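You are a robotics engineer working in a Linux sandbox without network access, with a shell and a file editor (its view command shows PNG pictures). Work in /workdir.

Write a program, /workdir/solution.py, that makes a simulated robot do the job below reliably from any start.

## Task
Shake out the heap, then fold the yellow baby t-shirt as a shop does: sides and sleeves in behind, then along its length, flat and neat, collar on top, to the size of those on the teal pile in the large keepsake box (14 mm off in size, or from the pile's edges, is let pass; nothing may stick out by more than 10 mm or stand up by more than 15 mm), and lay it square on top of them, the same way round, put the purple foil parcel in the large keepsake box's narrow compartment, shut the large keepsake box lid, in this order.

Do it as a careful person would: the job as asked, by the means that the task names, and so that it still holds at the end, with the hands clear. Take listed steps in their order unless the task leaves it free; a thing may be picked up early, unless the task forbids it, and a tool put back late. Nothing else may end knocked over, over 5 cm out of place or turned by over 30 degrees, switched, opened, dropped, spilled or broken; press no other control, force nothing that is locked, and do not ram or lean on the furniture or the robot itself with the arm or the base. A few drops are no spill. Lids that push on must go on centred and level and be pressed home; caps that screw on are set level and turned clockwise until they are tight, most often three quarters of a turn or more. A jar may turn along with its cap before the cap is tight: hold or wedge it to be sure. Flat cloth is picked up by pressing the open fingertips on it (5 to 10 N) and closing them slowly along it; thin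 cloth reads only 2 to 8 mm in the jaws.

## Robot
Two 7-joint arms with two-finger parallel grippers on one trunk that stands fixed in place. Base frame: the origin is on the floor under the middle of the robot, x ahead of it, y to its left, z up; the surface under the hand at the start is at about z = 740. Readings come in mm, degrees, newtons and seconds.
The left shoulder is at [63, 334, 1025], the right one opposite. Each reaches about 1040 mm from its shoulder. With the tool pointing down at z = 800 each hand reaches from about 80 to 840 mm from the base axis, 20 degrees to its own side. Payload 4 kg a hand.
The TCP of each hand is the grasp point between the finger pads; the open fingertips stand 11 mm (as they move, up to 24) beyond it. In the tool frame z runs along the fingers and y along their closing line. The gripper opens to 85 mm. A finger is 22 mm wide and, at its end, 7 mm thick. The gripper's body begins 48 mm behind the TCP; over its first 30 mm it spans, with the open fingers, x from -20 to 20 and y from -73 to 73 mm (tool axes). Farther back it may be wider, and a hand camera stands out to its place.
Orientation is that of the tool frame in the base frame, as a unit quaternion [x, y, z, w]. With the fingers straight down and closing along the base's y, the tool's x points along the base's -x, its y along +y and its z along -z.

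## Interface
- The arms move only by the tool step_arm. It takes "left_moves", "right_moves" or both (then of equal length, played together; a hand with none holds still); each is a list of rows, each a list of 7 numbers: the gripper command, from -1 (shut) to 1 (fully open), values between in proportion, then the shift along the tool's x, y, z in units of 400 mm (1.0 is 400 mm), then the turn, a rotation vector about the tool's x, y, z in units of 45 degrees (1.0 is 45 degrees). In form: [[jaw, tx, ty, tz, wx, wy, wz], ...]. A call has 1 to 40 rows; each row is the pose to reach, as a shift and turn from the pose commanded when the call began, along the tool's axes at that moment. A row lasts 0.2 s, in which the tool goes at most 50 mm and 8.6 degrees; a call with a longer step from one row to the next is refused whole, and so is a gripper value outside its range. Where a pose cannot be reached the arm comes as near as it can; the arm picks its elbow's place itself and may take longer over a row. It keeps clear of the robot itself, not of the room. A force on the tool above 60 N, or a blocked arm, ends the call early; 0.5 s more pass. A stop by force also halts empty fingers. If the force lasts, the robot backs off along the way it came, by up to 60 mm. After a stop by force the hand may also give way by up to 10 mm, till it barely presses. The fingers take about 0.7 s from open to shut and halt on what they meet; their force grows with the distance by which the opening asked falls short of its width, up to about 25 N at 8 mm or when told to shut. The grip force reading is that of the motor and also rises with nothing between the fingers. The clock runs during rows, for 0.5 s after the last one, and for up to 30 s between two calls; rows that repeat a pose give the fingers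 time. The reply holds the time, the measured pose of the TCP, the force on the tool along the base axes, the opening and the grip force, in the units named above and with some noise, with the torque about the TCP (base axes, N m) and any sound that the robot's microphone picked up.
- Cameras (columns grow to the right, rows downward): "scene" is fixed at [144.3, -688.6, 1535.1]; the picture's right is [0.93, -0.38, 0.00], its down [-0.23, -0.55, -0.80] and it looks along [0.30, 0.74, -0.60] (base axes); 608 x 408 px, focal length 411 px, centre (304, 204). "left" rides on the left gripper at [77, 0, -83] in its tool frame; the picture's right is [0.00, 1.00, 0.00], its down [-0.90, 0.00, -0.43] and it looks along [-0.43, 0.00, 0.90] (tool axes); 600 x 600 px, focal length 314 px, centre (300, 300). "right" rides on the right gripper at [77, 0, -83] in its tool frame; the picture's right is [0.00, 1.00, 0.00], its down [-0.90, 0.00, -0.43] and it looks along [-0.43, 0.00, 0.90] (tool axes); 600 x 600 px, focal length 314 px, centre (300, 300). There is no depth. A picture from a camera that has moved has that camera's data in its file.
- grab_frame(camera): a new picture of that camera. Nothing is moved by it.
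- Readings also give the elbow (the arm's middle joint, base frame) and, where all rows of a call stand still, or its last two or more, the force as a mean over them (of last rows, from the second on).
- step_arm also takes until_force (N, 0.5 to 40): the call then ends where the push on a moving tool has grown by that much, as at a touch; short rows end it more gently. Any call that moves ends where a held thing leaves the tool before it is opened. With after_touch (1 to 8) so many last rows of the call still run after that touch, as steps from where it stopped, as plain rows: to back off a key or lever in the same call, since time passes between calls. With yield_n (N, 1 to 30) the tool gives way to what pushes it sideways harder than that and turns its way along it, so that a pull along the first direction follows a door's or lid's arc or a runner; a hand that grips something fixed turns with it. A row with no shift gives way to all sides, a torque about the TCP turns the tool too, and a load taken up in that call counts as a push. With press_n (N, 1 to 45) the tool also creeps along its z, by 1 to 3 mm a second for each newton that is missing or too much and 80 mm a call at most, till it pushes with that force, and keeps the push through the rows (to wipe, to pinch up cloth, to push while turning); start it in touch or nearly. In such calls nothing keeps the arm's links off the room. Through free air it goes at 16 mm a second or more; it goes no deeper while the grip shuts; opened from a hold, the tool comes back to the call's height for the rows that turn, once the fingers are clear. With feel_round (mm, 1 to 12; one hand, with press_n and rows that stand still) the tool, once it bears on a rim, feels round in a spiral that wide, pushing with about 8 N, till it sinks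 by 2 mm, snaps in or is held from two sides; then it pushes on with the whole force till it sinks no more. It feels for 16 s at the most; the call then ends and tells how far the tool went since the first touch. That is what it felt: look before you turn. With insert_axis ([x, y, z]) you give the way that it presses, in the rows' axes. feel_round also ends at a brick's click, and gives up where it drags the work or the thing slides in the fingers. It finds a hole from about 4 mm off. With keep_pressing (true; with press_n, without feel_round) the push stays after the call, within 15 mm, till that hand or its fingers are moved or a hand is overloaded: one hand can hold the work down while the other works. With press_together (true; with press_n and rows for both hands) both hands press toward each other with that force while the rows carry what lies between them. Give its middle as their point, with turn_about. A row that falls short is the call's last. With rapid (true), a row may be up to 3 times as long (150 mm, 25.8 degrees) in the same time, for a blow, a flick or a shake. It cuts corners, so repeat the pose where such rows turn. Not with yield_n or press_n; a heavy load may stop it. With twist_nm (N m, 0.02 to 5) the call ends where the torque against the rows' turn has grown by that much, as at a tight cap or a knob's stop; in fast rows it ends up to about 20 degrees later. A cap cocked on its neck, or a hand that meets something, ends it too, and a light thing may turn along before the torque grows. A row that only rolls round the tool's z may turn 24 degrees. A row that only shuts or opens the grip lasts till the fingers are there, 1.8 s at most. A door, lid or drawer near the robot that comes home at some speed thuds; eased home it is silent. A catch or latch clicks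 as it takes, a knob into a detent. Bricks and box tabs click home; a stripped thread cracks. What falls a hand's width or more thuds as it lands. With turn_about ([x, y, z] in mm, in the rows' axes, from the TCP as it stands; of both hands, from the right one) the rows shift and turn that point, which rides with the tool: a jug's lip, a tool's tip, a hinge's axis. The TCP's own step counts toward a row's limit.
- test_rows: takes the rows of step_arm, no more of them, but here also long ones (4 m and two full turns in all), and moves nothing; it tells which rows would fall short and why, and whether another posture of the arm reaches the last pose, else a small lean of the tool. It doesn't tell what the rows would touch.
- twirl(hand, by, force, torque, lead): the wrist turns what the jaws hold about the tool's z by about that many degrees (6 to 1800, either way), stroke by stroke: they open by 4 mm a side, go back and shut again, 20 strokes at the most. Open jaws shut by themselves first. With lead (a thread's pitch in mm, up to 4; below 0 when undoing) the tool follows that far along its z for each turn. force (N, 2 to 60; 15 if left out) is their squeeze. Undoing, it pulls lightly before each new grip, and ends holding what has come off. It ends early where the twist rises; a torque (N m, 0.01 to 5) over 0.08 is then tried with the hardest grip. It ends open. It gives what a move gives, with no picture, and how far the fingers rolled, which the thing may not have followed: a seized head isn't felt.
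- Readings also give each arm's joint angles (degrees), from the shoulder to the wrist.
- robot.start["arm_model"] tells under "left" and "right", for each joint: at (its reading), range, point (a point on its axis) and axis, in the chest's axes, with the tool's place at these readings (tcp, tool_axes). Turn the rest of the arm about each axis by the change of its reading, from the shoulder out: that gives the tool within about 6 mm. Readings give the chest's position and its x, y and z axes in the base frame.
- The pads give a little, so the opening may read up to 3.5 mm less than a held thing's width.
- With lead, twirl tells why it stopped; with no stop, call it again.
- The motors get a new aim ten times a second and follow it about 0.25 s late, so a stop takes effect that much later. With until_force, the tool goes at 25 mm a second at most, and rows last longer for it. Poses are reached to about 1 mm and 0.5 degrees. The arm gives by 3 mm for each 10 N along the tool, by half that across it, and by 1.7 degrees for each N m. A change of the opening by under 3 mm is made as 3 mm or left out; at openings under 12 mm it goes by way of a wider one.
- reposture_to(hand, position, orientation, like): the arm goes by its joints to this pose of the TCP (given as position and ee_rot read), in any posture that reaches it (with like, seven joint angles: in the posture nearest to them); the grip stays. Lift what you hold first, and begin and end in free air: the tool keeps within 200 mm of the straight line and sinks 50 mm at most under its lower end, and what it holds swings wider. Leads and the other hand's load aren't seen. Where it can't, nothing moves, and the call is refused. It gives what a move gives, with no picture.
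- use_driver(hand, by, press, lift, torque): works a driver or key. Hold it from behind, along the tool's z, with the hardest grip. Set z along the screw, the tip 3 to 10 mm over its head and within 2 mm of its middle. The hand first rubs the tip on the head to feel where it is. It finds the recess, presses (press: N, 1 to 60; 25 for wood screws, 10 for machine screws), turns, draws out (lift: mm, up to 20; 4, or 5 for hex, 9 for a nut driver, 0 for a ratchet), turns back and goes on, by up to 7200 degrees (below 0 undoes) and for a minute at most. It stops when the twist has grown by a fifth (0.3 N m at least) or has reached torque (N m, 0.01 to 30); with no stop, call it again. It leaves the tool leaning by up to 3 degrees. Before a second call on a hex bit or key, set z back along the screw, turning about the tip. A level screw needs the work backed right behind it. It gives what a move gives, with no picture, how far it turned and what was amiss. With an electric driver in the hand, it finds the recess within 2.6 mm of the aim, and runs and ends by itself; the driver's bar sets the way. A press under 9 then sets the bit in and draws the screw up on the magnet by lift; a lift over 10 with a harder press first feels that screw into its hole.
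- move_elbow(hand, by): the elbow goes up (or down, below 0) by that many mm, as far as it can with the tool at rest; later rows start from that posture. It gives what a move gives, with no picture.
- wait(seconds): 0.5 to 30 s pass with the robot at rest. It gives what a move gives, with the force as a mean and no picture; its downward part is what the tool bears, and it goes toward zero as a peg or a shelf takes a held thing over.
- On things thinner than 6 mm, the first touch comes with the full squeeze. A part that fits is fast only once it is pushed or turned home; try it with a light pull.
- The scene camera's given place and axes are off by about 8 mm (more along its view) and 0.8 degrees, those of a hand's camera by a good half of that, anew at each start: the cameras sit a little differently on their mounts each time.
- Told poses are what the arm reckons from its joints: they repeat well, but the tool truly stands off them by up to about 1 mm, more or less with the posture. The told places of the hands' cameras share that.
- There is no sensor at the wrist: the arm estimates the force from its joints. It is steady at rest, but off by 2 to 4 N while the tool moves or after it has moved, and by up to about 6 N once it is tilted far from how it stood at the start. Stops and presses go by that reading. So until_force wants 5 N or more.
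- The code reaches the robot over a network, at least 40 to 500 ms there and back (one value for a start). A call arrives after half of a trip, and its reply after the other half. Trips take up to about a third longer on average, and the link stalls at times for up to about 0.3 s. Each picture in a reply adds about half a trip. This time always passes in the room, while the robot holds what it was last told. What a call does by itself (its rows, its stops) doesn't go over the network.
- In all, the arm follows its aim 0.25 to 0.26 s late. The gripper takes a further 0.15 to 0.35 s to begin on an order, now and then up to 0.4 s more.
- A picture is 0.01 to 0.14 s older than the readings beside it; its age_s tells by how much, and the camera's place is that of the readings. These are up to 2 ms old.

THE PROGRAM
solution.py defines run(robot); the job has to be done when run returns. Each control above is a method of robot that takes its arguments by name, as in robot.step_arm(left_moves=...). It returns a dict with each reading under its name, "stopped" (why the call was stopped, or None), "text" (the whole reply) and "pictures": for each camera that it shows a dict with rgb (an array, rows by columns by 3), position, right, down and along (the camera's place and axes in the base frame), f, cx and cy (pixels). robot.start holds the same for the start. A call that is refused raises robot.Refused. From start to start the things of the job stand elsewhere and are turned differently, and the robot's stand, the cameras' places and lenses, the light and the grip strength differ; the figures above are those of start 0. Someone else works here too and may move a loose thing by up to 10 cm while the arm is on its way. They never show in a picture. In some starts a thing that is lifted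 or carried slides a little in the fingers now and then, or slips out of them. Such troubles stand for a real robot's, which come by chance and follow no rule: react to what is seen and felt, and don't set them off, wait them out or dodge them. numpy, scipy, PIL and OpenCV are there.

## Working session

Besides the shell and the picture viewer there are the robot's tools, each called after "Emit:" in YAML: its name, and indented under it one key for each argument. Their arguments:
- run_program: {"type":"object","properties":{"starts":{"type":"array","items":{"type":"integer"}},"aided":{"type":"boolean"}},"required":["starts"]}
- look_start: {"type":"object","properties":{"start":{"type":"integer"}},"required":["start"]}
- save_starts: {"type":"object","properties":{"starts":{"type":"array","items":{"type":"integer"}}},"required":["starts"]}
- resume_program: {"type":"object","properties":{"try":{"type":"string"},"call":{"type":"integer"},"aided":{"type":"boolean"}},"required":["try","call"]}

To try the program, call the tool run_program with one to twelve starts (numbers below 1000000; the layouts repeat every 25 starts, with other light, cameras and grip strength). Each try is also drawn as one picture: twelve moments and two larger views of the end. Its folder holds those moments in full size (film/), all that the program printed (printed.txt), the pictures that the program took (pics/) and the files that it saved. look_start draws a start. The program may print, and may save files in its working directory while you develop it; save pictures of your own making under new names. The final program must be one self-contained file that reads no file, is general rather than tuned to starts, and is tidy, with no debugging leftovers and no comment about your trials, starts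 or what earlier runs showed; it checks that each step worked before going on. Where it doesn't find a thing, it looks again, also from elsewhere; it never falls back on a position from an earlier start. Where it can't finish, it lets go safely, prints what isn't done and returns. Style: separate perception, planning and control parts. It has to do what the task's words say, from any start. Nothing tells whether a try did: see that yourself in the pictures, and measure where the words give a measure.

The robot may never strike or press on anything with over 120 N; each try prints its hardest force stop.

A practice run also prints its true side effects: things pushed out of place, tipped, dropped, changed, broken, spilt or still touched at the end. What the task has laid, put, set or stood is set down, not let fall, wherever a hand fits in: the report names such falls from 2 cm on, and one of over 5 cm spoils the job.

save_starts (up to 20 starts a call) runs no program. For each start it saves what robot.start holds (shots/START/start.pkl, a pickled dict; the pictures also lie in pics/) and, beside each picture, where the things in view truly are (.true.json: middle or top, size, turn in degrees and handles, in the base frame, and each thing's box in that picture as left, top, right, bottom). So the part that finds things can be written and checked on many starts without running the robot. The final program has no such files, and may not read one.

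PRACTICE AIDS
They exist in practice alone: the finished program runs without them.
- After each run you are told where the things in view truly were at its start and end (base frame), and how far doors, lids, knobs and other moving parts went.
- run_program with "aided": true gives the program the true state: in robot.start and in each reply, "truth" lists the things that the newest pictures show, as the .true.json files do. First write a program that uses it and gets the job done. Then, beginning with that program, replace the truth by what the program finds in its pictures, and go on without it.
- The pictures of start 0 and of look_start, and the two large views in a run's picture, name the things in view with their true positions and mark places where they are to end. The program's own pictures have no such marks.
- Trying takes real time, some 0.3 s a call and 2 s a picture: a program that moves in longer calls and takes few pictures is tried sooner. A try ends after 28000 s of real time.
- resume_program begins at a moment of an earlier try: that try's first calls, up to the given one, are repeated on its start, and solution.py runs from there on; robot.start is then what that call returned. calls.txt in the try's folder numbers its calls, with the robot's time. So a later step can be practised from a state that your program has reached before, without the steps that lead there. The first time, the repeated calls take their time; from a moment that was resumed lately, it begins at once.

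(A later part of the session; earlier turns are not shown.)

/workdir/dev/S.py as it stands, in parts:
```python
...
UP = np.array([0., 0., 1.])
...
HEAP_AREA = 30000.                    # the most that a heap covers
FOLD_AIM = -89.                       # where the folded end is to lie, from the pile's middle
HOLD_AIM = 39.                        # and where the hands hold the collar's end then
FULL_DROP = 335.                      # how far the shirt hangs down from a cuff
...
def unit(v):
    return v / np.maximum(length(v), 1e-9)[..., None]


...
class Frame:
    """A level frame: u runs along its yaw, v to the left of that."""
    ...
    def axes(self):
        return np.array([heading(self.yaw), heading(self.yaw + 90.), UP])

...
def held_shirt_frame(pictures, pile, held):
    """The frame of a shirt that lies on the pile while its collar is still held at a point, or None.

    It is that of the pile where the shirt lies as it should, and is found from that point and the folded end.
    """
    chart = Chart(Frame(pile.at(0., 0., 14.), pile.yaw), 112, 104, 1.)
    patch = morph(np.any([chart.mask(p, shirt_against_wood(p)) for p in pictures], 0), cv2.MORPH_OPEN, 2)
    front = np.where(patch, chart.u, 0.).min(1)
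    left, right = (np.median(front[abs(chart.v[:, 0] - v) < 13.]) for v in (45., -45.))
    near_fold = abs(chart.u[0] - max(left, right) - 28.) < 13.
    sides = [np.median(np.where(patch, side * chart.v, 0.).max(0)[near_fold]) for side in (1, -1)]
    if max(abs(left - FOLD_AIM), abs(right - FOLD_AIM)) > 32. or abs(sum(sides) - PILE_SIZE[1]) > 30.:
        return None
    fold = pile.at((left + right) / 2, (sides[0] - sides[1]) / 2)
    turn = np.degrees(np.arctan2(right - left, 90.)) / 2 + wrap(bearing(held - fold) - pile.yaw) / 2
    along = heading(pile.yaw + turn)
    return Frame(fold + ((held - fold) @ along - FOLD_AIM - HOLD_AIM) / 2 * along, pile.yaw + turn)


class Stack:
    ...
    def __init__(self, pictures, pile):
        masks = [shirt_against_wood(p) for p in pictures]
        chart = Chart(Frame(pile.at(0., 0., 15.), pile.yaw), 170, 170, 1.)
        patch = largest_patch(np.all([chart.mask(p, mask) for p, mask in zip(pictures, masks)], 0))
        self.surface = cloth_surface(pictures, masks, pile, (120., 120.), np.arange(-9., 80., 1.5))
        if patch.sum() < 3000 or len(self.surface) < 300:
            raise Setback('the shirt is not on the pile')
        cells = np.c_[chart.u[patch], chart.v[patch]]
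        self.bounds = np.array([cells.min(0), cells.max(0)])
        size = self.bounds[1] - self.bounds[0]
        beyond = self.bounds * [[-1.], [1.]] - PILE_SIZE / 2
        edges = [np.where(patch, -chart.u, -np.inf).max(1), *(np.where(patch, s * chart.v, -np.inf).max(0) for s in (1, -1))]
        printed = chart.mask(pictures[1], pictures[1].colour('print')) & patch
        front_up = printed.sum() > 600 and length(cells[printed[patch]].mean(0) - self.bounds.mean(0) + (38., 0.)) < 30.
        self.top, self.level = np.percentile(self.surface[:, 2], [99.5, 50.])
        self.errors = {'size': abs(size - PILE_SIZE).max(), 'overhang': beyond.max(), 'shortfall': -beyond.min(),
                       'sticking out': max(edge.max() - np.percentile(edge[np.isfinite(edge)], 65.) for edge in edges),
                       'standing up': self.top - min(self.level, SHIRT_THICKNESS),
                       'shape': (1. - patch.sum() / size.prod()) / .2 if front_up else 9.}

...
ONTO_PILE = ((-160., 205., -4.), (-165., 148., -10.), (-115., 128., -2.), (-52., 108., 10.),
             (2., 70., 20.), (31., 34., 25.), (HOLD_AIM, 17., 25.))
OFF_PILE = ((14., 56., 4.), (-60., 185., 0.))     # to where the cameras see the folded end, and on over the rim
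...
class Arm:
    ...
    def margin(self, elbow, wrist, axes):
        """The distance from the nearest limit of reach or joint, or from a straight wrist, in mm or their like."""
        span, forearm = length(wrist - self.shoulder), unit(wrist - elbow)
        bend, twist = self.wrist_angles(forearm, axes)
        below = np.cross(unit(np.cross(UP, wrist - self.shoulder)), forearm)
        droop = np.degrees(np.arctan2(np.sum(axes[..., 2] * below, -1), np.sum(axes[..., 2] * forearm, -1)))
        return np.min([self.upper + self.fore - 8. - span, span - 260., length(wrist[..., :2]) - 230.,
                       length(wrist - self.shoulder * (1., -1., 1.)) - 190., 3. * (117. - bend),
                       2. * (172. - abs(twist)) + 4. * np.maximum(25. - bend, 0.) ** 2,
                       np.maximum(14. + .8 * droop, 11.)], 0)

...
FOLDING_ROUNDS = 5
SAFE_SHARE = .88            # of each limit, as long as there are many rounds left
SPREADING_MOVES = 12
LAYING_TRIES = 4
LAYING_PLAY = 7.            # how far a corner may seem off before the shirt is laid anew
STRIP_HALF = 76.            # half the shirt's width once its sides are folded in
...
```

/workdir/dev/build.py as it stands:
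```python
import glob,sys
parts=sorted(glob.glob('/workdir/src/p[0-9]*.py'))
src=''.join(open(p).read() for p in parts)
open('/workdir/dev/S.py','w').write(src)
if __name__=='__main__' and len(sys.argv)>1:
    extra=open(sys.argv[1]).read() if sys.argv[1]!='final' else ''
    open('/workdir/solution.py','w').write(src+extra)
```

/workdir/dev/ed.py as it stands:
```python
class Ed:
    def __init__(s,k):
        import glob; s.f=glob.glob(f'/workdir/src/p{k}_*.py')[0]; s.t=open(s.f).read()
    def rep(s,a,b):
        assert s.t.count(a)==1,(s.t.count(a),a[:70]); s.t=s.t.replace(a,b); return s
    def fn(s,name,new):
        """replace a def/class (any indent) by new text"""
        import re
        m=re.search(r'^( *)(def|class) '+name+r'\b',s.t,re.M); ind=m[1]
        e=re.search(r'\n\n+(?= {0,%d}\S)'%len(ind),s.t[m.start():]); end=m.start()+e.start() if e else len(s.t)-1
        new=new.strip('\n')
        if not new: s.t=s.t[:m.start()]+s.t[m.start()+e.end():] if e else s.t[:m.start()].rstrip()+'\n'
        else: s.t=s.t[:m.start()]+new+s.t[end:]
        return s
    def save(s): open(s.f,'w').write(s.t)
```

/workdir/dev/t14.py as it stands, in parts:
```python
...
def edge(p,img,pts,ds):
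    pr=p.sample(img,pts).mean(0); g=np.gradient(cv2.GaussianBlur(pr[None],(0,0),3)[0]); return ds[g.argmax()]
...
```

```bash
cd /workdir/dev; grep -A62 'stack_shirt \[\]' /workdir/runs/037_start4512/log.txt | grep -v pile_moved | cut -c1-290; cat /workdir/runs/037_start4512/printed.txt; grep -h 'take_parcel' /workdir/runs/037_start*/log.txt | grep -E 'step (1|4) ' | sed -E 's/.*(step [0-9]+) .*(w[0-9.]+) .*(g[0-9.]+).*/\1 \2 \3/' | tr '\n' ';'
```

```text
   # stack_shirt []
142 [351|1886] send<inspect<measure_parcel step 9 l[570.8 531.5 924.2   4.6   7.8   0.1] F[-1.4 -2.1 -0.7] w85.1 el49 q[-10  32  23  83 -18  60  32] g0.1 r[ 400.1 -229.8 1159.   -19.7    7.7   -0.3] F[1.3 0.2 1.2] w84.7 el5 q[ 42   0  23  82   3  91 -38] g0.1 
143 [351|1887] inspect<measure_parcel<move_parcel PIC left
144 [353|1889] send<take_parcel<move_parcel step 4 l[631.9 534.5 817.8 -19.2  -0.4  -0.1] F[-1.5  0.   0.6] w70.5 el38 q[-12  51  16  66 -14  65  48] g0.1 r[ 400.  -230.1 1159.2  -19.7    7.7   -0.3] F[1.  0.4 0.5] w69.9 el6 q[ 42  -1  23  82   3  91 -38] g0.2 
145 [353|1890] take_parcel<move_parcel<stow_parcel PIC left
146 [357|1893] take_parcel<move_parcel<stow_parcel step 12 l[631.4 535.  758.6 -19.1  -0.2  -0.1] F[-1.4 -1.3 -0.7] w70.5 el42 q[-12  56  16  68 -16  58  49] g0.1 
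147 [359|1896] take_parcel<move_parcel<stow_parcel step 1 l[631.8 535.5 758.2 -19.1  -0.2  -0.1] F[-1.5 -0.1  1. ] w38.4 el42 q[-12  56  16  68 -16  58  49] g10.7 
148 [360|1898] take_parcel<move_parcel<stow_parcel step 4 l[631.3 535.  828.2 -19.1  -0.2  -0.1] F[-1.2 -0.5 -2.5] w38.4 el39 q[-12  50  17  65 -14  66  48] g10.1 
149 [363|1902] send<set_down_parcel<move_parcel step 8 l[572.7 202.2 837.9  -7.9   0.    0.1] F[-1.4 -0.6 -0.6] w36.5 el55 q[ 26  40  21  85 -16  57   7] g0.0 r[ 400.1 -229.9 1159.1  -19.7    7.7   -0.3] F[ 1.5 -0.9 -0.2] w69.9 el5 q[ 42  -1  23  82   3  91 -38] g0.0 STOP stopped in row 8 
   # move_parcel raised a move ended early: stopped in row 8 (left hand): the held thing left the tool; the commanded pose is now the measured one
   # let_go Setback('a move ended early: stopped in row 8 (left hand): the held thing left the tool; the commanded pose is now the m ['_lg', 'stow_parcel']
150 [364|1903] let_go<_lg<stow_parcel wait 0 l[572.5 201.8 837.9  -7.9   0.    0.1] F[-1.3 -1.6 -0.1] w36.5 el55 q[ 26  40  21  85 -16  57   7] g0.0 r[ 400.  -230.  1159.2  -19.7    7.7   -0.3] F[ 1.9 -0.7  0. ] w69.9 el6 q[ 42  -1  23  82   3  91 -38] g0.2 
151 [366|1905] let_go<_lg<stow_parcel step 4 l[572.3 202.3 897.8  -7.9   0.    0.1] F[-0.3 -1.7 -1.1] w70.5 el52 q[ 27  36  22  81 -14  66   5] g0.1 r[ 400.1 -230.  1159.1  -19.7    7.7   -0.3] F[1.4 0.1 0. ] w69.9 el6 q[ 42  -1  23  82   3  91 -38] g0.2 
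152 [369|1908] send<inspect<measure_parcel step 7 l[568.7 531.5 922.    4.4   8.    0.1] F[-1.  -0.6 -0.8] w85.1 el54 q[ -9  32  25  84 -20  60  34] g0.0 r[ 399.9 -230.1 1159.2  -20.1    8.1   -0. ] F[2.4 0.8 0.3] w85.1 el6 q[ 42  -1  23  83   3  90 -39] g0.2 
153 [369|1909] inspect<measure_parcel<move_parcel PIC left
154 [370|1911] send<inspect<measure_parcel step 4 l[ 568.3  533.  1102.3    4.7    8.3    0.2] F[-1.4 -1.5 -0.2] w85.1 el45 q[ -9  28  28  58 -17  90  28] g0.0 r[ 400.  -230.  1159.2  -20.     8.1   -0. ] F[ 1.8  0.9 -0.4] w85.1 el6 q[ 42  -1  23  83   3  90 -39] g0.1 
155 [370|1912] inspect<measure_parcel<move_parcel PIC left
156 [375|1916] send<take_parcel<move_parcel step 13 l[ 400.1  609.6 1159.2   20.     8.     0. ] F[-0.5 -1.9 -0.7] w70.5 el36 q[-20  14  33  68 -14  96  31] g0.1 r[576.5 249.4 821.   -8.7  29.5  -4.6] F[ 2.2 -1.4  1. ] w70.5 el26 q[ 64  69  17  34  13  67 -72] g0.0 
157 [375|1917] take_parcel<move_parcel<stow_parcel PIC right
158 [378|1920] take_parcel<move_parcel<stow_parcel step 12 r[577.  250.2 763.4  -8.8  29.7  -4.3] F[1.5 0.  4. ] w70.5 el30 q[ 64  73  18  36  13  61 -74] g0.7 
159 [380|1922] take_parcel<move_parcel<stow_parcel step 1 r[576.9 250.1 761.2  -8.8  29.7  -4.4] F[1.3 0.2 0.2] w36.5 el29 q[ 64  73  18  37  13  61 -75] g0.0 
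160 [381|1923] take_parcel<move_parcel<stow_parcel step 1 r[577.8 249.1 761.2  -8.8  29.7  -4.4] F[ 2.2 -0.2  0.2] w32.5 el29 q[ 64  73  18  37  13  61 -75] g0.1 
161 [382|1924] take_parcel<move_parcel<stow_parcel step 4 r[576.8 249.2 831.4  -8.8  29.7  -4.4] F[ 2.1 -0.8  1.9] w32.5 el26 q[ 64  68  17  34  12  67 -72] g0.0 
   # move_parcel raised the parcel was missed
   # let_go Setback('the parcel was missed') ['_lg', 'stow_parcel']
162 [383|1925] let_go<_lg<stow_parcel wait 0 l[ 400.1  609.6 1159.1   20.     8.     0. ] F[-0.4 -1.9 -0.9] w70.5 el36 q[-20  14  33  68 -14  96  31] g0.1 r[576.7 249.2 830.9  -8.8  29.7  -4.3] F[ 2.  -0.7  1.9] w32.5 el27 q[ 64  68  17  34  12  67 -72] g0.0 
163 [386|1927] let_go<_lg<stow_parcel step 5 l[ 400.1  609.6 1159.    20.     8.     0. ] F[-0.4 -1.9 -0.8] w70.5 el36 q[-20  14  33  68 -14  96  31] g0.0 r[547.2 253.7 882.8  -8.8  29.7  -4.3] F[ 2.8 -0.4 -0.6] w70.5 el27 q[ 66  64  18  35  13  72 -72] g0.2 
164 [390|1932] send<inspect<measure_parcel step 13 l[516.1 256.6 923.   -9.2   8.2   0. ] F[ 0.3 -1.8 -0.1] w85.1 el23 q[ 20  21  13 102  -4  50   4] g0.1 r[ 399.6 -229.8 1159.7  -20.     7.8   -0.1] F[1.  0.  0.6] w85.1 el5 q[ 42  -1  23  82   3  91 -39] g0.0 
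165 [390|1933] inspect<measure_parcel<move_parcel PIC left
166 [392|1935] send<take_parcel<move_parcel step 4 l[632.1 256.5 817.9 -10.   -0.   -0.1] F[-1.1 -1.2 -1.5] w70.5 el26 q[13 47 10 74 -9 60  9] g0.1 r[ 399.6 -230.3 1159.6  -20.     7.8   -0.1] F[2.8 0.9 0.3] w70.5 el6 q[ 42  -1  23  83   3  91 -38] g0.1 
167 [392|1936] take_parcel<move_parcel<stow_parcel PIC left
168 [396|1939] take_parcel<move_parcel<stow_parcel step 12 l[632.8 256.  757.6 -10.   -0.   -0.1] F[-1.7 -0.6 -0.4] w70.5 el25 q[ 12  52  10  77 -10  52  10] g0.1 
169 [398|1941] take_parcel<move_parcel<stow_parcel step 1 l[632.2 254.9 757.9 -10.   -0.   -0.1] F[-0.1 -0.7 -0.4] w38.8 el25 q[ 12  52  10  77 -10  52  10] g10.3 
170 [400|1943] take_parcel<move_parcel<stow_parcel step 4 l[632.2 255.8 826.9 -10.   -0.   -0.1] F[-0.7  0.  -2.3] w38.8 el24 q[12 46 10 74 -8 61  9] g10.1 
171 [401|1944] send<set_down_parcel<move_parcel step 2 l[570.5 202.2 838.   -8.1   0.5   0.1] F[ 0.   0.5 -1.6] w36.5 el26 q[20 39 11 86 -8 55  0] g0.1 r[ 399.7 -230.2 1159.5  -20.     7.8   -0.1] F[3.1 0.  0.6] w70.5 el5 q[ 42  -1  23  83   3  91 -38] g0.0 STOP stopped in row 2 (left hand
   # move_parcel raised a move ended early: stopped in row 2 (left hand): the held thing left the tool; the commanded pose is now the measured one
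   # let_go Setback('a move ended early: stopped in row 2 (left hand): the held thing left the tool; the commanded pose is now the m ['_lg', 'stow_parcel']
172 [402|1946] let_go<_lg<stow_parcel wait 0 l[570.6 201.8 838.2  -8.1   0.5   0.1] F[ 0.6 -0.7 -0.8] w36.5 el26 q[20 39 11 86 -8 55  0] g0.0 r[ 399.6 -230.3 1159.6  -20.     7.8   -0.1] F[3.2 0.1 0.6] w70.5 el6 q[ 42  -1  23  83   3  91 -38] g0.0 
173 [404|1948] let_go<_lg<stow_parcel step 4 l[569.8 201.8 898.3  -8.1   0.6   0.1] F[-0.7 -1.1 -1.9] w70.5 el24 q[21 35 11 82 -7 64  0] g0.1 r[ 399.6 -230.2 1159.5  -20.     7.8   -0.1] F[ 2.6 -0.4  0.7] w70.5 el6 q[ 42  -1  23  83   3  91 -38] g0.0 
174 [406|1949] send<inspect<measure_parcel step 2 l[572.  260.2 923.4  -7.8   8.2  -0.1] F[-0.8 -1.1 -0.1] w85.1 el23 q[16 27 12 91 -6 54  5] g0.0 r[ 399.6 -230.2 1159.5  -20.     7.8   -0.1] F[1.3 0.  1. ] w85.1 el6 q[ 42  -1  23  83   3  91 -38] g0.1 
175 [406|1950] inspect<measure_parcel<move_parcel PIC left
176 [409|1953] send<take_parcel<move_parcel step 13 l[ 399.7  583.6 1159.4   20.     8.1    0.2] F[-0.5 -1.5 -1. ] w70.5 el26 q[-18  11  30  71 -11  94  26] g0.1 r[602.4 224.1 820.7  -8.7  24.7  -4. ] F[1.  0.5 1.5] w70.5 el23 q[ 59  69  17  30   7  70 -65] g0.0 
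177 [409|1955] take_parcel<move_parcel<stow_parcel PIC right
178 [412|1959] take_parcel<move_parcel<stow_parcel step 12 r[601.2 223.8 759.7  -8.7  24.7  -3.9] F[ 0.7 -0.3  0.5] w70.5 el27 q[ 59  72  17  35   7  63 -67] g0.0 
179 [414|1961] take_parcel<move_parcel<stow_parcel step 1 r[601.4 223.6 760.6  -8.6  24.7  -3.8] F[ 1.5 -1.3  0.4] w38.4 el27 q[ 59  72  17  35   7  62 -67] g10.2 
180 [416|1964] take_parcel<move_parcel<stow_parcel step 4 r[601.9 223.7 830.6  -8.6  24.7  -3.8] F[2.1 0.3 1. ] w38.4 el23 q[ 59  68  16  30   7  70 -64] g10.6 
181 [417|1965] set_down_parcel<move_parcel<stow_parcel step 2 r[601.1 223.9 883.3  -8.6  24.6  -3.8] F[ 1.3 -1.4  0.1] w38.4 el18 q[ 58  67  16  24   7  78 -62] g10.4 
182 [420|1970] send<set_down_parcel<move_parcel step 11 l[ 399.7  229.4 1158.7   20.     8.2    0.3] F[-1.   0.2  0.7] w70.5 el1 q[ 16   0  -4  82   3  90 -39] g0.0 r[ 666.8 -256.4  883.    10.    24.5    4.5] F[ 2.2  0.5 -0.8] w38.4 el26 q[ 1 33 -7 96  5 27  0] g11.0 
183 [420|1972] set_down_parcel<move_parcel<stow_parcel PIC right
184 [421|1973] set_down_parcel<move_parcel<stow_parcel step 1 r[ 666.7 -257.   864.6    9.9   24.5    4.3] F[ 2.2 -0.6  0.7] w38.4 el25 q[ 1 34 -7 97  5 24  0] g11.0 
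185 [425|1982] set_down_parcel<move_parcel<stow_parcel step 24 r[ 666.5 -257.1  814.1    9.9   24.5    4.3] F[ 2.6 -1.1  0.7] w38.4 el24 q[  2  39  -6 100   6  16  -1] g10.8 STOP stopped in row 19 (right hand): the force on the tool changed by as much as was asked; the commanded pose now l
186 [427|1986] set_down_parcel<move_parcel<stow_parcel step 8 r[ 666.2 -257.1  814.     9.9   24.5    4.3] F[ 2.1 -1.   0.2] w38.4 el24 q[  2  39  -6 100   6  16  -1] g10.1 STOP stopped in row 3 (right hand): the force on the tool changed by as much as was asked; the commanded pose now lie
187 [428|1995] set_down_parcel<move_parcel<stow_parcel step 1 r[ 666.1 -254.4  813.6   10.    24.5    4.6] F[1.3 3.5 0.3] w45.6 el24 q[  2  39  -6 100   6  16  -1] g0.1 
188 [429|1999] set_down_parcel<move_parcel<stow_parcel step 5 r[ 666.1 -257.7  882.3    9.9   24.5    4.3] F[0.8 0.4 0.3] w46.0 el24 q[ 1 33 -7 96  5 27  0] g0.2 
189 [432|2001] send<inspect<move_parcel step 3 l[ 399.6  229.6 1159.1   20.     8.1    0.2] F[-1.  -0.6 -0.7] w85.1 el1 q[ 16   0  -3  82   3  90 -39] g0.0 r[ 605.3 -263.3 1000.2    9.8    8.3   -0.3] F[1.2 0.2 0.1] w85.1 el19 q[ 4 28 -6 75  5 70 -1] g0.0 
190 [432|2003] inspect<move_parcel<stow_parcel PIC right
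   # parcel_in_slot True
   # move_parcel done
191 [433|2005] send<inspect<box_view step 4 l[ 399.7  229.4 1159.    20.     8.1    0.3] F[-1.1 -0.5 -0.1] w85.1 el1 q[ 16   0  -3  82   3  90 -39] g0.0 r[ 578.3 -164.6 1105.6    9.8    8.3   -0.3] F[ 2.6 -0.7 -0.1] w85.1 el17 q[ 16  27  -7  57   7  88 -12] g0.0 
192 [433|2006] inspect<box_view<measure_box PIC right
   # measure_box done
193 [440|2014] send<shut_lid step 21 l[ 793.6   62.1 1053.7  110.    10.9  -79.3] F[-2.9  1.8  0.8] w60.4 el18 q[ -7  67  -7  37 -75  82 -89] g0.1 r[ 399.6 -519.1 1158.9  -20.1    8.4   -0.1] F[ 1.4 -0.4 -0.4] w60.0 el2 q[-21   5  13  77  -6  91  14] g0.1 
The shirt lies on the pile: 169 by 160 mm, 28 mm high, -2 and +6 mm off its middle.
stack []
step 1 w38.9 g7.1;step 4 w38.9 g6.8;step 1 w38.9 g8.0;step 4 w38.9 g8.2;step 1 w38.9 g7.1;step 4 w38.9 g7.1;step 1 w38.8 g7.7;step 4 w38.8 g7.4;step 1 w38.8 g8.4;step 4 w38.8 g7.8;step 1 w38.7 g9.6;step 4 w38.7 g9.7;step 1 w38.5 g11.3;step 4 w38.5 g11.2;step 1 w38.8 g8.7;step 4 w38.8 g8.8;step 1 w38.8 g8.6;step 4 w38.8 g9.1;step 1 w38.8 g5.8;step 4 w38.8 g5.7;step 1 w38.9 g8.6;step 4 w38.9 g8.7;step 4 w69.9 g0.2;step 1 w38.4 g10.7;step 4 w38.4 g10.1;step 1 w36.5 g0.0;step 1 w32.5 g0.1;step 4 w32.5 g0.0;step 4 w70.5 g0.1;step 1 w38.8 g10.3;step 4 w38.8 g10.1;step 1 w38.4 g10.2;step 4 w38.4 g10.6;step 1 w38.8 g10.9;step 4 w38.8 g10.6;step 1 w38.8 g9.5;step 4 w38.8 g10.5;step 4 w70.5 g0.0;step 1 w38.8 g5.5;step 4 w38.8 g5.2;step 1 w38.8 g9.9;step 4 w38.8 g9.9;step 1 w38.8 g9.3;step 4 w38.8 g9.1;
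```

```bash
cd /workdir/dev; cat > e3.py <<'EOF'
from ed import Ed
e=Ed(0)
e.rep("FOLD_AIM = -89. ","FOLD_AIM = -90. ").rep("HOLD_AIM = 39. ","HOLD_AIM = 34. ").save()
e=Ed(1)
e.rep("    return Frame(fold + ((held - fold) @ along - FOLD_AIM - HOLD_AIM) / 2 * along, pile.yaw + turn)",
      "    surplus = (held - fold) @ along - (HOLD_AIM - FOLD_AIM)\n    return Frame(fold + (surplus / 4 - FOLD_AIM) * along, pile.yaw + turn)")
e.rep("np.percentile(edge[np.isfinite(edge)], 65.)","np.percentile(edge[np.isfinite(edge)], 75.)")
e.save()
e=Ed(2)
e.rep("(2., 70., 20.), (31., 34., 25.)","(-2., 70., 20.), (26., 34., 25.)")
e.rep("""        below = np.cross(unit(np.cross(UP, wrist - self.shoulder)), forearm)
        droop = np.degrees(np.arctan2(np.sum(axes[..., 2] * below, -1), np.sum(axes[..., 2] * forearm, -1)))
""","""        aside = unit(np.cross(UP, wrist - self.shoulder))
        below = np.cross(aside, forearm)
        droop = np.degrees(np.arctan2(np.sum(axes[..., 2] * below, -1), np.sum(axes[..., 2] * forearm, -1)))
        straight_twist = np.degrees(np.arctan2(np.sum(axes[..., 0] * aside, -1), -np.sum(axes[..., 0] * below, -1)))
""")
e.rep("""                       np.maximum(14. + .8 * droop, 11.)], 0)""","""                       2. * (172. - abs(straight_twist)) + np.maximum(bend - 28., 0.) ** 2,
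                       np.maximum(14. + .8 * droop, 11.)], 0)""")
e.save()
e=Ed(4)
e.rep("LAYING_PLAY = 7. ","LAYING_PLAY = 6. ").rep("SAFE_SHARE = .88 ","SAFE_SHARE = .9  ").save()
EOF
python3 e3.py; python3 build.py; python3 t95.py 'range(25)' > /tmp/p.txt & 
python3 dry.py stack_shirt,stow_parcel,shut_lid $(seq 0 24) 2>&1 | grep -v -E 'view \[|shirt lies' | cut -c1-220; wait; cat /tmp/p.txt
```

```text
0 lane [352. 412. 740.] -8.0 boxleft 121 yaw -4 parcel [153. 321.] calls 137 t 422 cpu 13 drift 72 
1 lane [346. 183. 740.] 0.0 boxleft -87 yaw -17 parcel [168. 279.] calls 137 t 427 cpu 11 drift 87 
2 lane [349. 207. 740.] 0.0 boxleft -43 yaw 5 parcel [211. 283.] calls 147 t 447 cpu 15 drift 163 
3 lane [298. 235. 740.] 8.0 boxleft 5 yaw -27 parcel [222. 255.] calls 137 t 427 cpu 14 drift 221 
4 lane [349. 106. 740.] 0.0 boxleft -124 yaw 8 parcel [206. 269.] calls 147 t 445 cpu 13 drift 103 
5 lane [295. 157. 740.] 16.0 boxleft -53 yaw 27 parcel [253. 269.] calls 147 t 454 cpu 15 drift 190 
6 lane [343. 127. 740.] 0.0 boxleft -143 yaw 1 parcel [198. 331.] calls 147 t 444 cpu 10 drift 46 
7 lane [397. 206. 740.] 0.0 boxleft -44 yaw 12 parcel [182. 267.] calls 147 t 450 cpu 12 drift 112 
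8 lane [256. -83. 740.] 8.0 boxleft -293 yaw 14 parcel [247. 275.] calls 137 t 426 cpu 14 drift 82 
     75 send<inspect<shirt_outline {'gap': 3}
9 lane [391. 238. 740.] -8.0 boxleft -33 yaw -7 parcel [159. 303.] calls 137 t 427 cpu 12 drift 180 
10 lane [298. 313. 740.] 0.0 boxleft 63 yaw -9 parcel [185. 266.] calls 137 t 425 cpu 12 drift 176 
11 lane [340. -42. 740.] 0.0 boxleft -272 yaw 1 parcel [183. 283.] calls 137 t 420 cpu 12 drift 73 
12 lane [403. 287. 740.] -8.0 boxleft -23 yaw 9 parcel [190. 278.] calls 147 t 448 cpu 12 drift 98 
13 lane [352. 183. 740.] 0.0 boxleft -87 yaw -2 parcel [203. 316.] calls 147 t 444 cpu 11 drift 48 
14 lane [205.  -4. 740.] 8.0 boxleft -214 yaw 16 parcel [255. 249.] calls 137 t 427 cpu 13 drift 546 
     60 take_cloth<turn_over<fold_side {'room': 6}
     108 pat<neaten_stack<stack_shirt {'reach': ('right', 11, array([ 425., -333.,  859.]), array([ 136.,  -94.,   56.,  121., -105., -116.,  174.]))}
     114 pat<neaten_stack<stack_shirt {'reach': ('right', 11, array([ 425., -333.,  859.]), array([ 136.,  -94.,   56.,  121., -105., -116.,  174.]))}
15 lane [394. 227. 740.] -8.0 boxleft -43 yaw -2 parcel [195. 275.] calls 147 t 444 cpu 14 drift 178 
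16 lane [199. 533. 740.] 0.0 boxleft 283 yaw 2 parcel [176. 281.] calls 137 t 428 cpu 14 drift 96 
17 lane [286. 152. 740.] 0.0 boxleft -118 yaw -21 parcel [198. 284.] calls 137 t 424 cpu 10 drift 201 
18 lane [247. 269. 740.] 0.0 boxleft -21 yaw -12 parcel [183. 291.] calls 137 t 424 cpu 10 drift 61 
19 lane [295. 325. 740.] 0.0 boxleft 55 yaw 16 parcel [198. 271.] calls 137 t 424 cpu 17 drift 77 
20 lane [304. 246. 740.] 0.0 boxleft -44 yaw 11 parcel [156. 298.] calls 137 t 438 cpu 17 drift 72 
21 lane [349. 194. 740.] 0.0 boxleft -57 yaw -4 parcel [173. 301.] calls 137 t 428 cpu 15 drift 98 
22 lane [346.  80. 740.] 0.0 boxleft -191 yaw 10 parcel [180. 313.] calls 137 t 422 cpu 11 drift 98 
23 lane [352. 102. 740.] 16.0 boxleft -68 yaw 21 parcel [312. 240.] calls 147 t 446 cpu 12 drift 131 
24 lane [247. 263. 740.] 0.0 boxleft 33 yaw 5 parcel [198. 257.] calls 136 t 422 cpu 13 drift 60 
4200 left ran 85.5 now 86.0 bend 8.0 twist 115.0 rel 118.0 margin 16.0 clear 24.0
4200 right ran 51.0 now 50.0 bend 10.0 twist 98.0 rel 64.0 margin 13.0 clear 21.0
4202 left ran 88.2 now 88.0 bend 12.0 twist 158.0 rel 144.0 margin 11.0 clear 35.0
4202 right ran -107.4 now -110.0 bend 12.0 twist 180.0 rel 151.0 margin 19.0 clear 22.0
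4205 left ran -71.6 now 110.0 bend 15.0 twist 165.0 rel 171.0 margin 11.0 clear 18.0
4205 right ran -121.3 now -124.0 bend 13.0 twist 161.0 rel 162.0 margin 18.0 clear 20.0
4207 left ran 63.2 now 103.0 bend 11.0 twist 173.0 rel 149.0 margin 15.0 clear 21.0
4207 right ran -139.6 now 38.0 bend 9.0 twist 158.0 rel 100.0 margin 19.0 clear 21.0
4208 left ran 96.9 now -83.0 bend 13.0 twist 103.0 rel 60.0 margin 11.0 clear 19.0
4208 right ran -82.3 now -78.0 bend 18.0 twist 89.0 rel 100.0 margin 11.0 clear 22.0
4212 left ran 101.8 now 101.0 bend 7.0 twist 153.0 rel 140.0 margin 11.0 clear 24.0
4212 right ran -121.6 now 63.0 bend 5.0 twist 138.0 rel 96.0 margin 14.0 clear 22.0
4214 left ran -79.1 now -78.0 bend 8.0 twist 133.0 rel 63.0 margin 11.0 clear 22.0
4214 right ran -75.9 now -76.0 bend 15.0 twist 102.0 rel 117.0 margin 11.0 clear 22.0
4216 left ran 96.2 now 96.0 bend 13.0 twist 100.0 rel 104.0 margin 16.0 clear 26.0
4216 right ran 58.0 now 57.0 bend 6.0 twist 84.0 rel 48.0 margin 6.0 clear 20.0
4218 left ran 94.6 now 94.0 bend 9.0 twist 168.0 rel 132.0 margin 12.0 clear 35.0
4218 right ran -91.4 now -91.0 bend 13.0 twist 178.0 rel 156.0 margin 20.0 clear 35.0
4219 left ran 98.8 now 101.0 bend 12.0 twist 178.0 rel 155.0 margin 11.0 clear 24.0
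4219 right ran -124.9 now -127.0 bend 9.0 twist 178.0 rel 169.0 margin 16.0 clear 20.0
4223 left ran 89.4 now 89.0 bend 23.0 twist 161.0 rel 158.0 margin 11.0 clear 22.0
4223 right ran -135.7 now 40.0 bend 9.0 twist 161.0 rel 113.0 margin 19.0 clear 20.0
4224 left ran 93.5 now 94.0 bend 9.0 twist 164.0 rel 147.0 margin 11.0 clear 36.0
4224 right ran -91.0 now -91.0 bend 10.0 twist 167.0 rel 158.0 margin 21.0 clear 26.0
4300 left ran 91.0 now 90.0 bend 8.0 twist 114.0 rel 118.0 margin 13.0 clear 24.0
4300 right ran -127.0 now 50.0 bend 9.0 twist 95.0 rel 63.0 margin 13.0 clear 21.0
4301 left ran 94.7 now 95.0 bend 13.0 twist 132.0 rel 120.0 margin 11.0 clear 33.0
4301 right ran -98.4 now -100.0 bend 15.0 twist 171.0 rel 142.0 margin 20.0 clear 34.0
4302 left ran 89.8 now 90.0 bend 13.0 twist 158.0 rel 144.0 margin 11.0 clear 34.0
4302 right ran -106.9 now -110.0 bend 12.0 twist 176.0 rel 147.0 margin 20.0 clear 21.0
4303 left ran 106.9 now 108.0 bend 16.0 twist 138.0 rel 134.0 margin 14.0 clear 36.0
4303 right ran -98.6 now -100.0 bend 13.0 twist 179.0 rel 152.0 margin 16.0 clear 13.0
4305 left ran -74.2 now 108.0 bend 16.0 twist 165.0 rel 171.0 margin 11.0 clear 19.0
4305 right ran -121.2 now -124.0 bend 11.0 twist 163.0 rel 162.0 margin 18.0 clear 20.0
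4311 left ran 93.8 now 94.0 bend 13.0 twist 168.0 rel 154.0 margin 19.0 clear 15.0
4311 right ran -90.4 now -90.0 bend 11.0 twist 169.0 rel 128.0 margin 19.0 clear 36.0
4315 left ran 65.5 now 66.0 bend 5.0 twist 163.0 rel 134.0 margin 15.0 clear 35.0
4315 right ran -117.7 now -119.0 bend 12.0 twist 178.0 rel 152.0 margin 18.0 clear 21.0
4316 left ran 92.9 now 93.0 bend 16.0 twist 98.0 rel 102.0 margin 17.0 clear 26.0
4316 right ran 57.5 now 57.0 bend 4.0 twist 68.0 rel 49.0 margin 9.0 clear 21.0
4323 left ran 110.9 now 111.0 bend 17.0 twist 162.0 rel 161.0 margin 19.0 clear 34.0
4323 right ran -120.0 now -120.0 bend 10.0 twist 145.0 rel 152.0 margin 17.0 clear 21.0
4400 left ran 89.8 now 90.0 bend 13.0 twist 167.0 rel 127.0 margin 11.0 clear 36.0
4400 right ran -126.9 now -128.0 bend 12.0 twist 179.0 rel 170.0 margin 13.0 clear 19.0
4403 left ran 101.6 now 101.0 bend 14.0 twist 135.0 rel 124.0 margin 12.0 clear 39.0
4403 right ran -97.7 now -96.0 bend 15.0 twist 174.0 rel 148.0 margin 18.0 clear 26.0
4405 left ran 93.6 now 96.0 bend 9.0 twist 166.0 rel 170.0 margin 11.0 clear 16.0
4405 right ran -123.7 now -129.0 bend 9.0 twist 166.0 rel 167.0 margin 11.0 clear 15.0
4407 left ran 63.8 now 63.0 bend 9.0 twist 165.0 rel 153.0 margin 16.0 clear 37.0
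4407 right ran -136.9 now -138.0 bend 10.0 twist 176.0 rel 170.0 margin 13.0 clear 19.0
4408 left ran -82.1 now -81.0 bend 11.0 twist 79.0 rel 59.0 margin 12.0 clear 21.0
4408 right ran -77.5 now -77.0 bend 22.0 twist 82.0 rel 92.0 margin 11.0 clear 23.0
4409 left ran 64.2 now 64.0 bend 6.0 twist 160.0 rel 127.0 margin 16.0 clear 36.0
4409 right ran -118.7 now -120.0 bend 13.0 twist 180.0 rel 149.0 margin 16.0 clear 21.0
4412 left ran 72.4 now 101.0 bend 9.0 twist 152.0 rel 140.0 margin 11.0 clear 23.0
4412 right ran -118.8 now 65.0 bend 6.0 twist 137.0 rel 96.0 margin 15.0 clear 23.0
4414 left ran -71.6 now -75.0 bend 10.0 twist 152.0 rel 58.0 margin 11.0 clear 22.0
4414 right ran -77.1 now -77.0 bend 11.0 twist 108.0 rel 122.0 margin 11.0 clear 21.0
4419 left ran 92.3 now 92.0 bend 9.0 twist 161.0 rel 154.0 margin 11.0 clear 27.0
4419 right ran -125.0 now -126.0 bend 10.0 twist 166.0 rel 168.0 margin 16.0 clear 21.0
4423 left ran 80.3 now 82.0 bend 18.0 twist 174.0 rel 157.0 margin 14.0 clear 20.0
4423 right ran -136.3 now 37.0 bend 14.0 twist 164.0 rel 113.0 margin 22.0 clear 20.0
4424 left ran 86.3 now 87.0 bend 3.0 twist 161.0 rel 145.0 margin 12.0 clear 34.0
4424 right ran -96.9 now -97.0 bend 11.0 twist 164.0 rel 169.0 margin 17.0 clear 23.0
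4500 left ran 82.3 now 82.0 bend 8.0 twist 115.0 rel 119.0 margin 17.0 clear 24.0
4500 right ran 51.0 now 51.0 bend 9.0 twist 92.0 rel 64.0 margin 14.0 clear 21.0
4501 left ran 97.2 now 97.0 bend 13.0 twist 133.0 rel 126.0 margin 11.0 clear 32.0
4501 right ran -97.8 now -98.0 bend 17.0 twist 168.0 rel 138.0 margin 20.0 clear 36.0
4502 left ran 94.1 now 94.0 bend 10.0 twist 159.0 rel 145.0 margin 14.0 clear 34.0
4502 right ran -108.9 now -111.0 bend 12.0 twist 173.0 rel 144.0 margin 18.0 clear 21.0
4505 left ran 89.1 now 90.0 bend 18.0 twist 169.0 rel 166.0 margin 11.0 clear 14.0
4505 right ran 47.5 now 47.0 bend 16.0 twist 167.0 rel 113.0 margin 22.0 clear 19.0
4507 left ran 107.6 now 108.0 bend 8.0 twist 173.0 rel 154.0 margin 17.0 clear 36.0
4507 right ran -138.4 now -138.0 bend 9.0 twist 169.0 rel 170.0 margin 13.0 clear 19.0
4508 left ran -78.5 now -80.0 bend 10.0 twist 68.0 rel 57.0 margin 16.0 clear 18.0
4508 right ran -76.8 now -76.0 bend 20.0 twist 84.0 rel 94.0 margin 11.0 clear 27.0
4510 left ran 91.6 now 92.0 bend 8.0 twist 147.0 rel 124.0 margin 11.0 clear 35.0
4510 right ran -102.4 now -102.0 bend 19.0 twist 173.0 rel 156.0 margin 16.0 clear 28.0
4512 left ran 72.4 now 72.0 bend 3.0 twist 165.0 rel 144.0 margin 15.0 clear 34.0
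4512 right ran -119.6 now -121.0 bend 10.0 twist 177.0 rel 150.0 margin 15.0 clear 20.0
4514 left ran 93.9 now -84.0 bend 12.0 twist 104.0 rel 69.0 margin 11.0 clear 19.0
4514 right ran -82.5 now -82.0 bend 18.0 twist 105.0 rel 125.0 margin 11.0 clear 21.0
4516 left ran 94.2 now 94.0 bend 11.0 twist 102.0 rel 106.0 margin 17.0 clear 26.0
4516 right ran 55.7 now 56.0 bend 5.0 twist 67.0 rel 49.0 margin 7.0 clear 21.0
4519 left ran 93.8 now 94.0 bend 15.0 twist 168.0 rel 151.0 margin 11.0 clear 22.0
4519 right ran 48.7 now 49.0 bend 13.0 twist 149.0 rel 91.0 margin 18.0 clear 21.0
4523 left ran 108.9 now 109.0 bend 17.0 twist 162.0 rel 161.0 margin 19.0 clear 30.0
4523 right ran -120.5 now -120.0 bend 12.0 twist 151.0 rel 153.0 margin 17.0 clear 21.0
```

```bash
cd /workdir/dev; grep -E 'smooth_collar|neaten_stack' /workdir/runs/036_start4414/log.txt | grep -v PIC | sed -E 's/ l\[[^]]*\] F\[[^]]*\] w[0-9.]+ el[0-9]+ q\[[^]]*\] g[0-9.]+//' | cut -c1-200; sed -n 80,110p dry.py
```

```text
143 [393|2078] send<smooth_collar<fold_onto_pile step 15 r[ 405.2 -308.1  867.9 -154.1   -0.1   -0.1] F[ 0.4 -1.2 -1.3] w46.4 el66 q[  32   19   37  119  -16   46 -140] g0.1 
144 [397|2090] smooth_collar<fold_onto_pile<stack_shirt step 17 r[ 437.4 -298.8  861.2 -154.1   -0.1   -0.1] F[-0.8 -1.1 -0.9] w46.4 el75 q[  31   24   36  114  -19   48 -139] g0.1 
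   # smooth_collar done
155 [414|2106] send<pat<neaten_stack move 0 r[ 368.2 -354.  1003.1   16.2   -8.     7.9] F[-2.6  0.2  0.2] w85.0 el75 q[ 38  13  61 103 -16  82  43] g0.0 
156 [417|2108] send<pat<neaten_stack step 7 r[ 327.7 -280.1  849.4  -29.    -4.6    2.5] F[-1.1 -0.2  1.6] w35.9 el128 q[ 56  23  64 130 -30  49   0] g0.0 
157 [419|2110] send<pat<neaten_stack move 0 r[ 328.  -279.8  849.2  -28.9   -4.6    2.5] F[-2.5 -0.5  0. ] w35.9 el18 q[ 18  15  14 129  -9  42 -26] g0.0 
158 [425|2135] pat<neaten_stack<stack_shirt step 23 r[ 361.  -300.   834.3  -29.    -4.2    2.5] F[ 0.  -0.8 -1.4] w35.9 el20 q[ 12  20  12 125 -10  41 -22] g0.2 
165 [434|2145] send<pat<neaten_stack step 7 r[ 324.9 -281.4  849.5  -29.1   -4.6    2.5] F[ 0.8 -1.5  0.4] w35.9 el85 q[ 47  18  50 130 -23  45  -9] g0.1 
166 [436|2146] send<pat<neaten_stack move 0 r[ 325.4 -280.7  849.8  -28.9   -4.5    2.6] F[ 0.4 -0.2 -0.4] w35.9 el78 q[ 44  18  47 130 -22  45 -11] g0.2 
167 [438|2164] pat<neaten_stack<stack_shirt step 7 r[ 324.7 -280.9  834.5  -28.9   -4.5    2.6] F[-0.3 -1.7 -0.8] w35.9 el81 q[ 42  20  44 131 -24  42  -8] g0.0 
        def bumps(s,*a): return [(-40,40),(60,-40),(-56,-48),(66,48)]
    S.Stack=K
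    def hsf(ps,pile,held):
        k=st['h']=st.get('h',0)+1
        if k==1: print('   view',[p.project(pile.at(-98.,s*np.array([32.,58,85]),14.)).round().astype(int).tolist() for p,s in zip(ps,(1,-1))])
        return [Frame(pile.at(6.,6.*SG),pile.yaw-7*SG),None,pile][min(k-1,2)]
    S.held_shirt_frame=hsf
    S.hanging_tips=lambda p,g:[g+[45,50,-DROP]]
    def fp(*a):
        k=st['k']; st['k']+=1; L=J.lane; O=Frame(L.at(55,0),L.yaw)
        if SHOULDER and k==2: return poly_fp(O.at(*sym(*[[(a,b) if a<355 else (310,b) for a,b in FULL]]*2).T))
        if SHOULDER and k==3: return poly_fp(Frame(L.at(400,0),L.yaw+180).at(*sym(FULL,FULL).T),300)
        if SHOULDER and k>3: k-=2
        if k==0: return poly_fp([heap+d for d in ([-35,-95,0],[25,-105,0],[90,-50,0],[95,70,0],[0,85,0],[-70,80,0],[-60,-20,0])])
        if k==1: return poly_fp(L.at(*sym(*[[(70,0),(70,128),(290,128),(300,180),(350,175),(300,0)]]*2).T),300)
        return poly_fp(O.at(*[sym(FULL,FULL),sym(FULL,CORNER),sym(FULL,FOLDED),sym(CORNER,FOLDED),sym(FOLDED,FOLDED),sym(NEAT,NEAT),sym(NEAT,NEAT)][k-2].T))
    S.Footprint=fp
    op=J.put_down_cloth
    def put():
        if not sys.exc_info()[1]: print('   PUT DOWN',R.where())
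        if sys.exc_info()[1]: import traceback; print('   SETBACK',sys.exc_info()[1],[x.name for x in traceback.extract_tb(sys.exc_info()[2])]); raise Setback('x') if 0 else KeyError
        op()
    J.put_down_cloth=put
    osc=J.smooth_collar
    def sc():
        try: osc()
        except Setback as e: print('   collar:',e)
    J.smooth_collar=sc
    t=time.time(); err=''
    try:
        for f in STEPS:
```

```bash
cd /workdir; python3 dev/build.py final; python3 -m py_compile solution.py; wc solution.py; cat dev/build.py
```

```text
  2080  12989 110346 solution.py
import glob,sys
parts=sorted(glob.glob('/workdir/src/p[0-9]*.py'))
src=''.join(open(p).read() for p in parts)
open('/workdir/dev/S.py','w').write(src)
if __name__=='__main__' and len(sys.argv)>1:
    extra=open(sys.argv[1]).read() if sys.argv[1]!='final' else ''
    open('/workdir/solution.py','w').write(src+extra)
```

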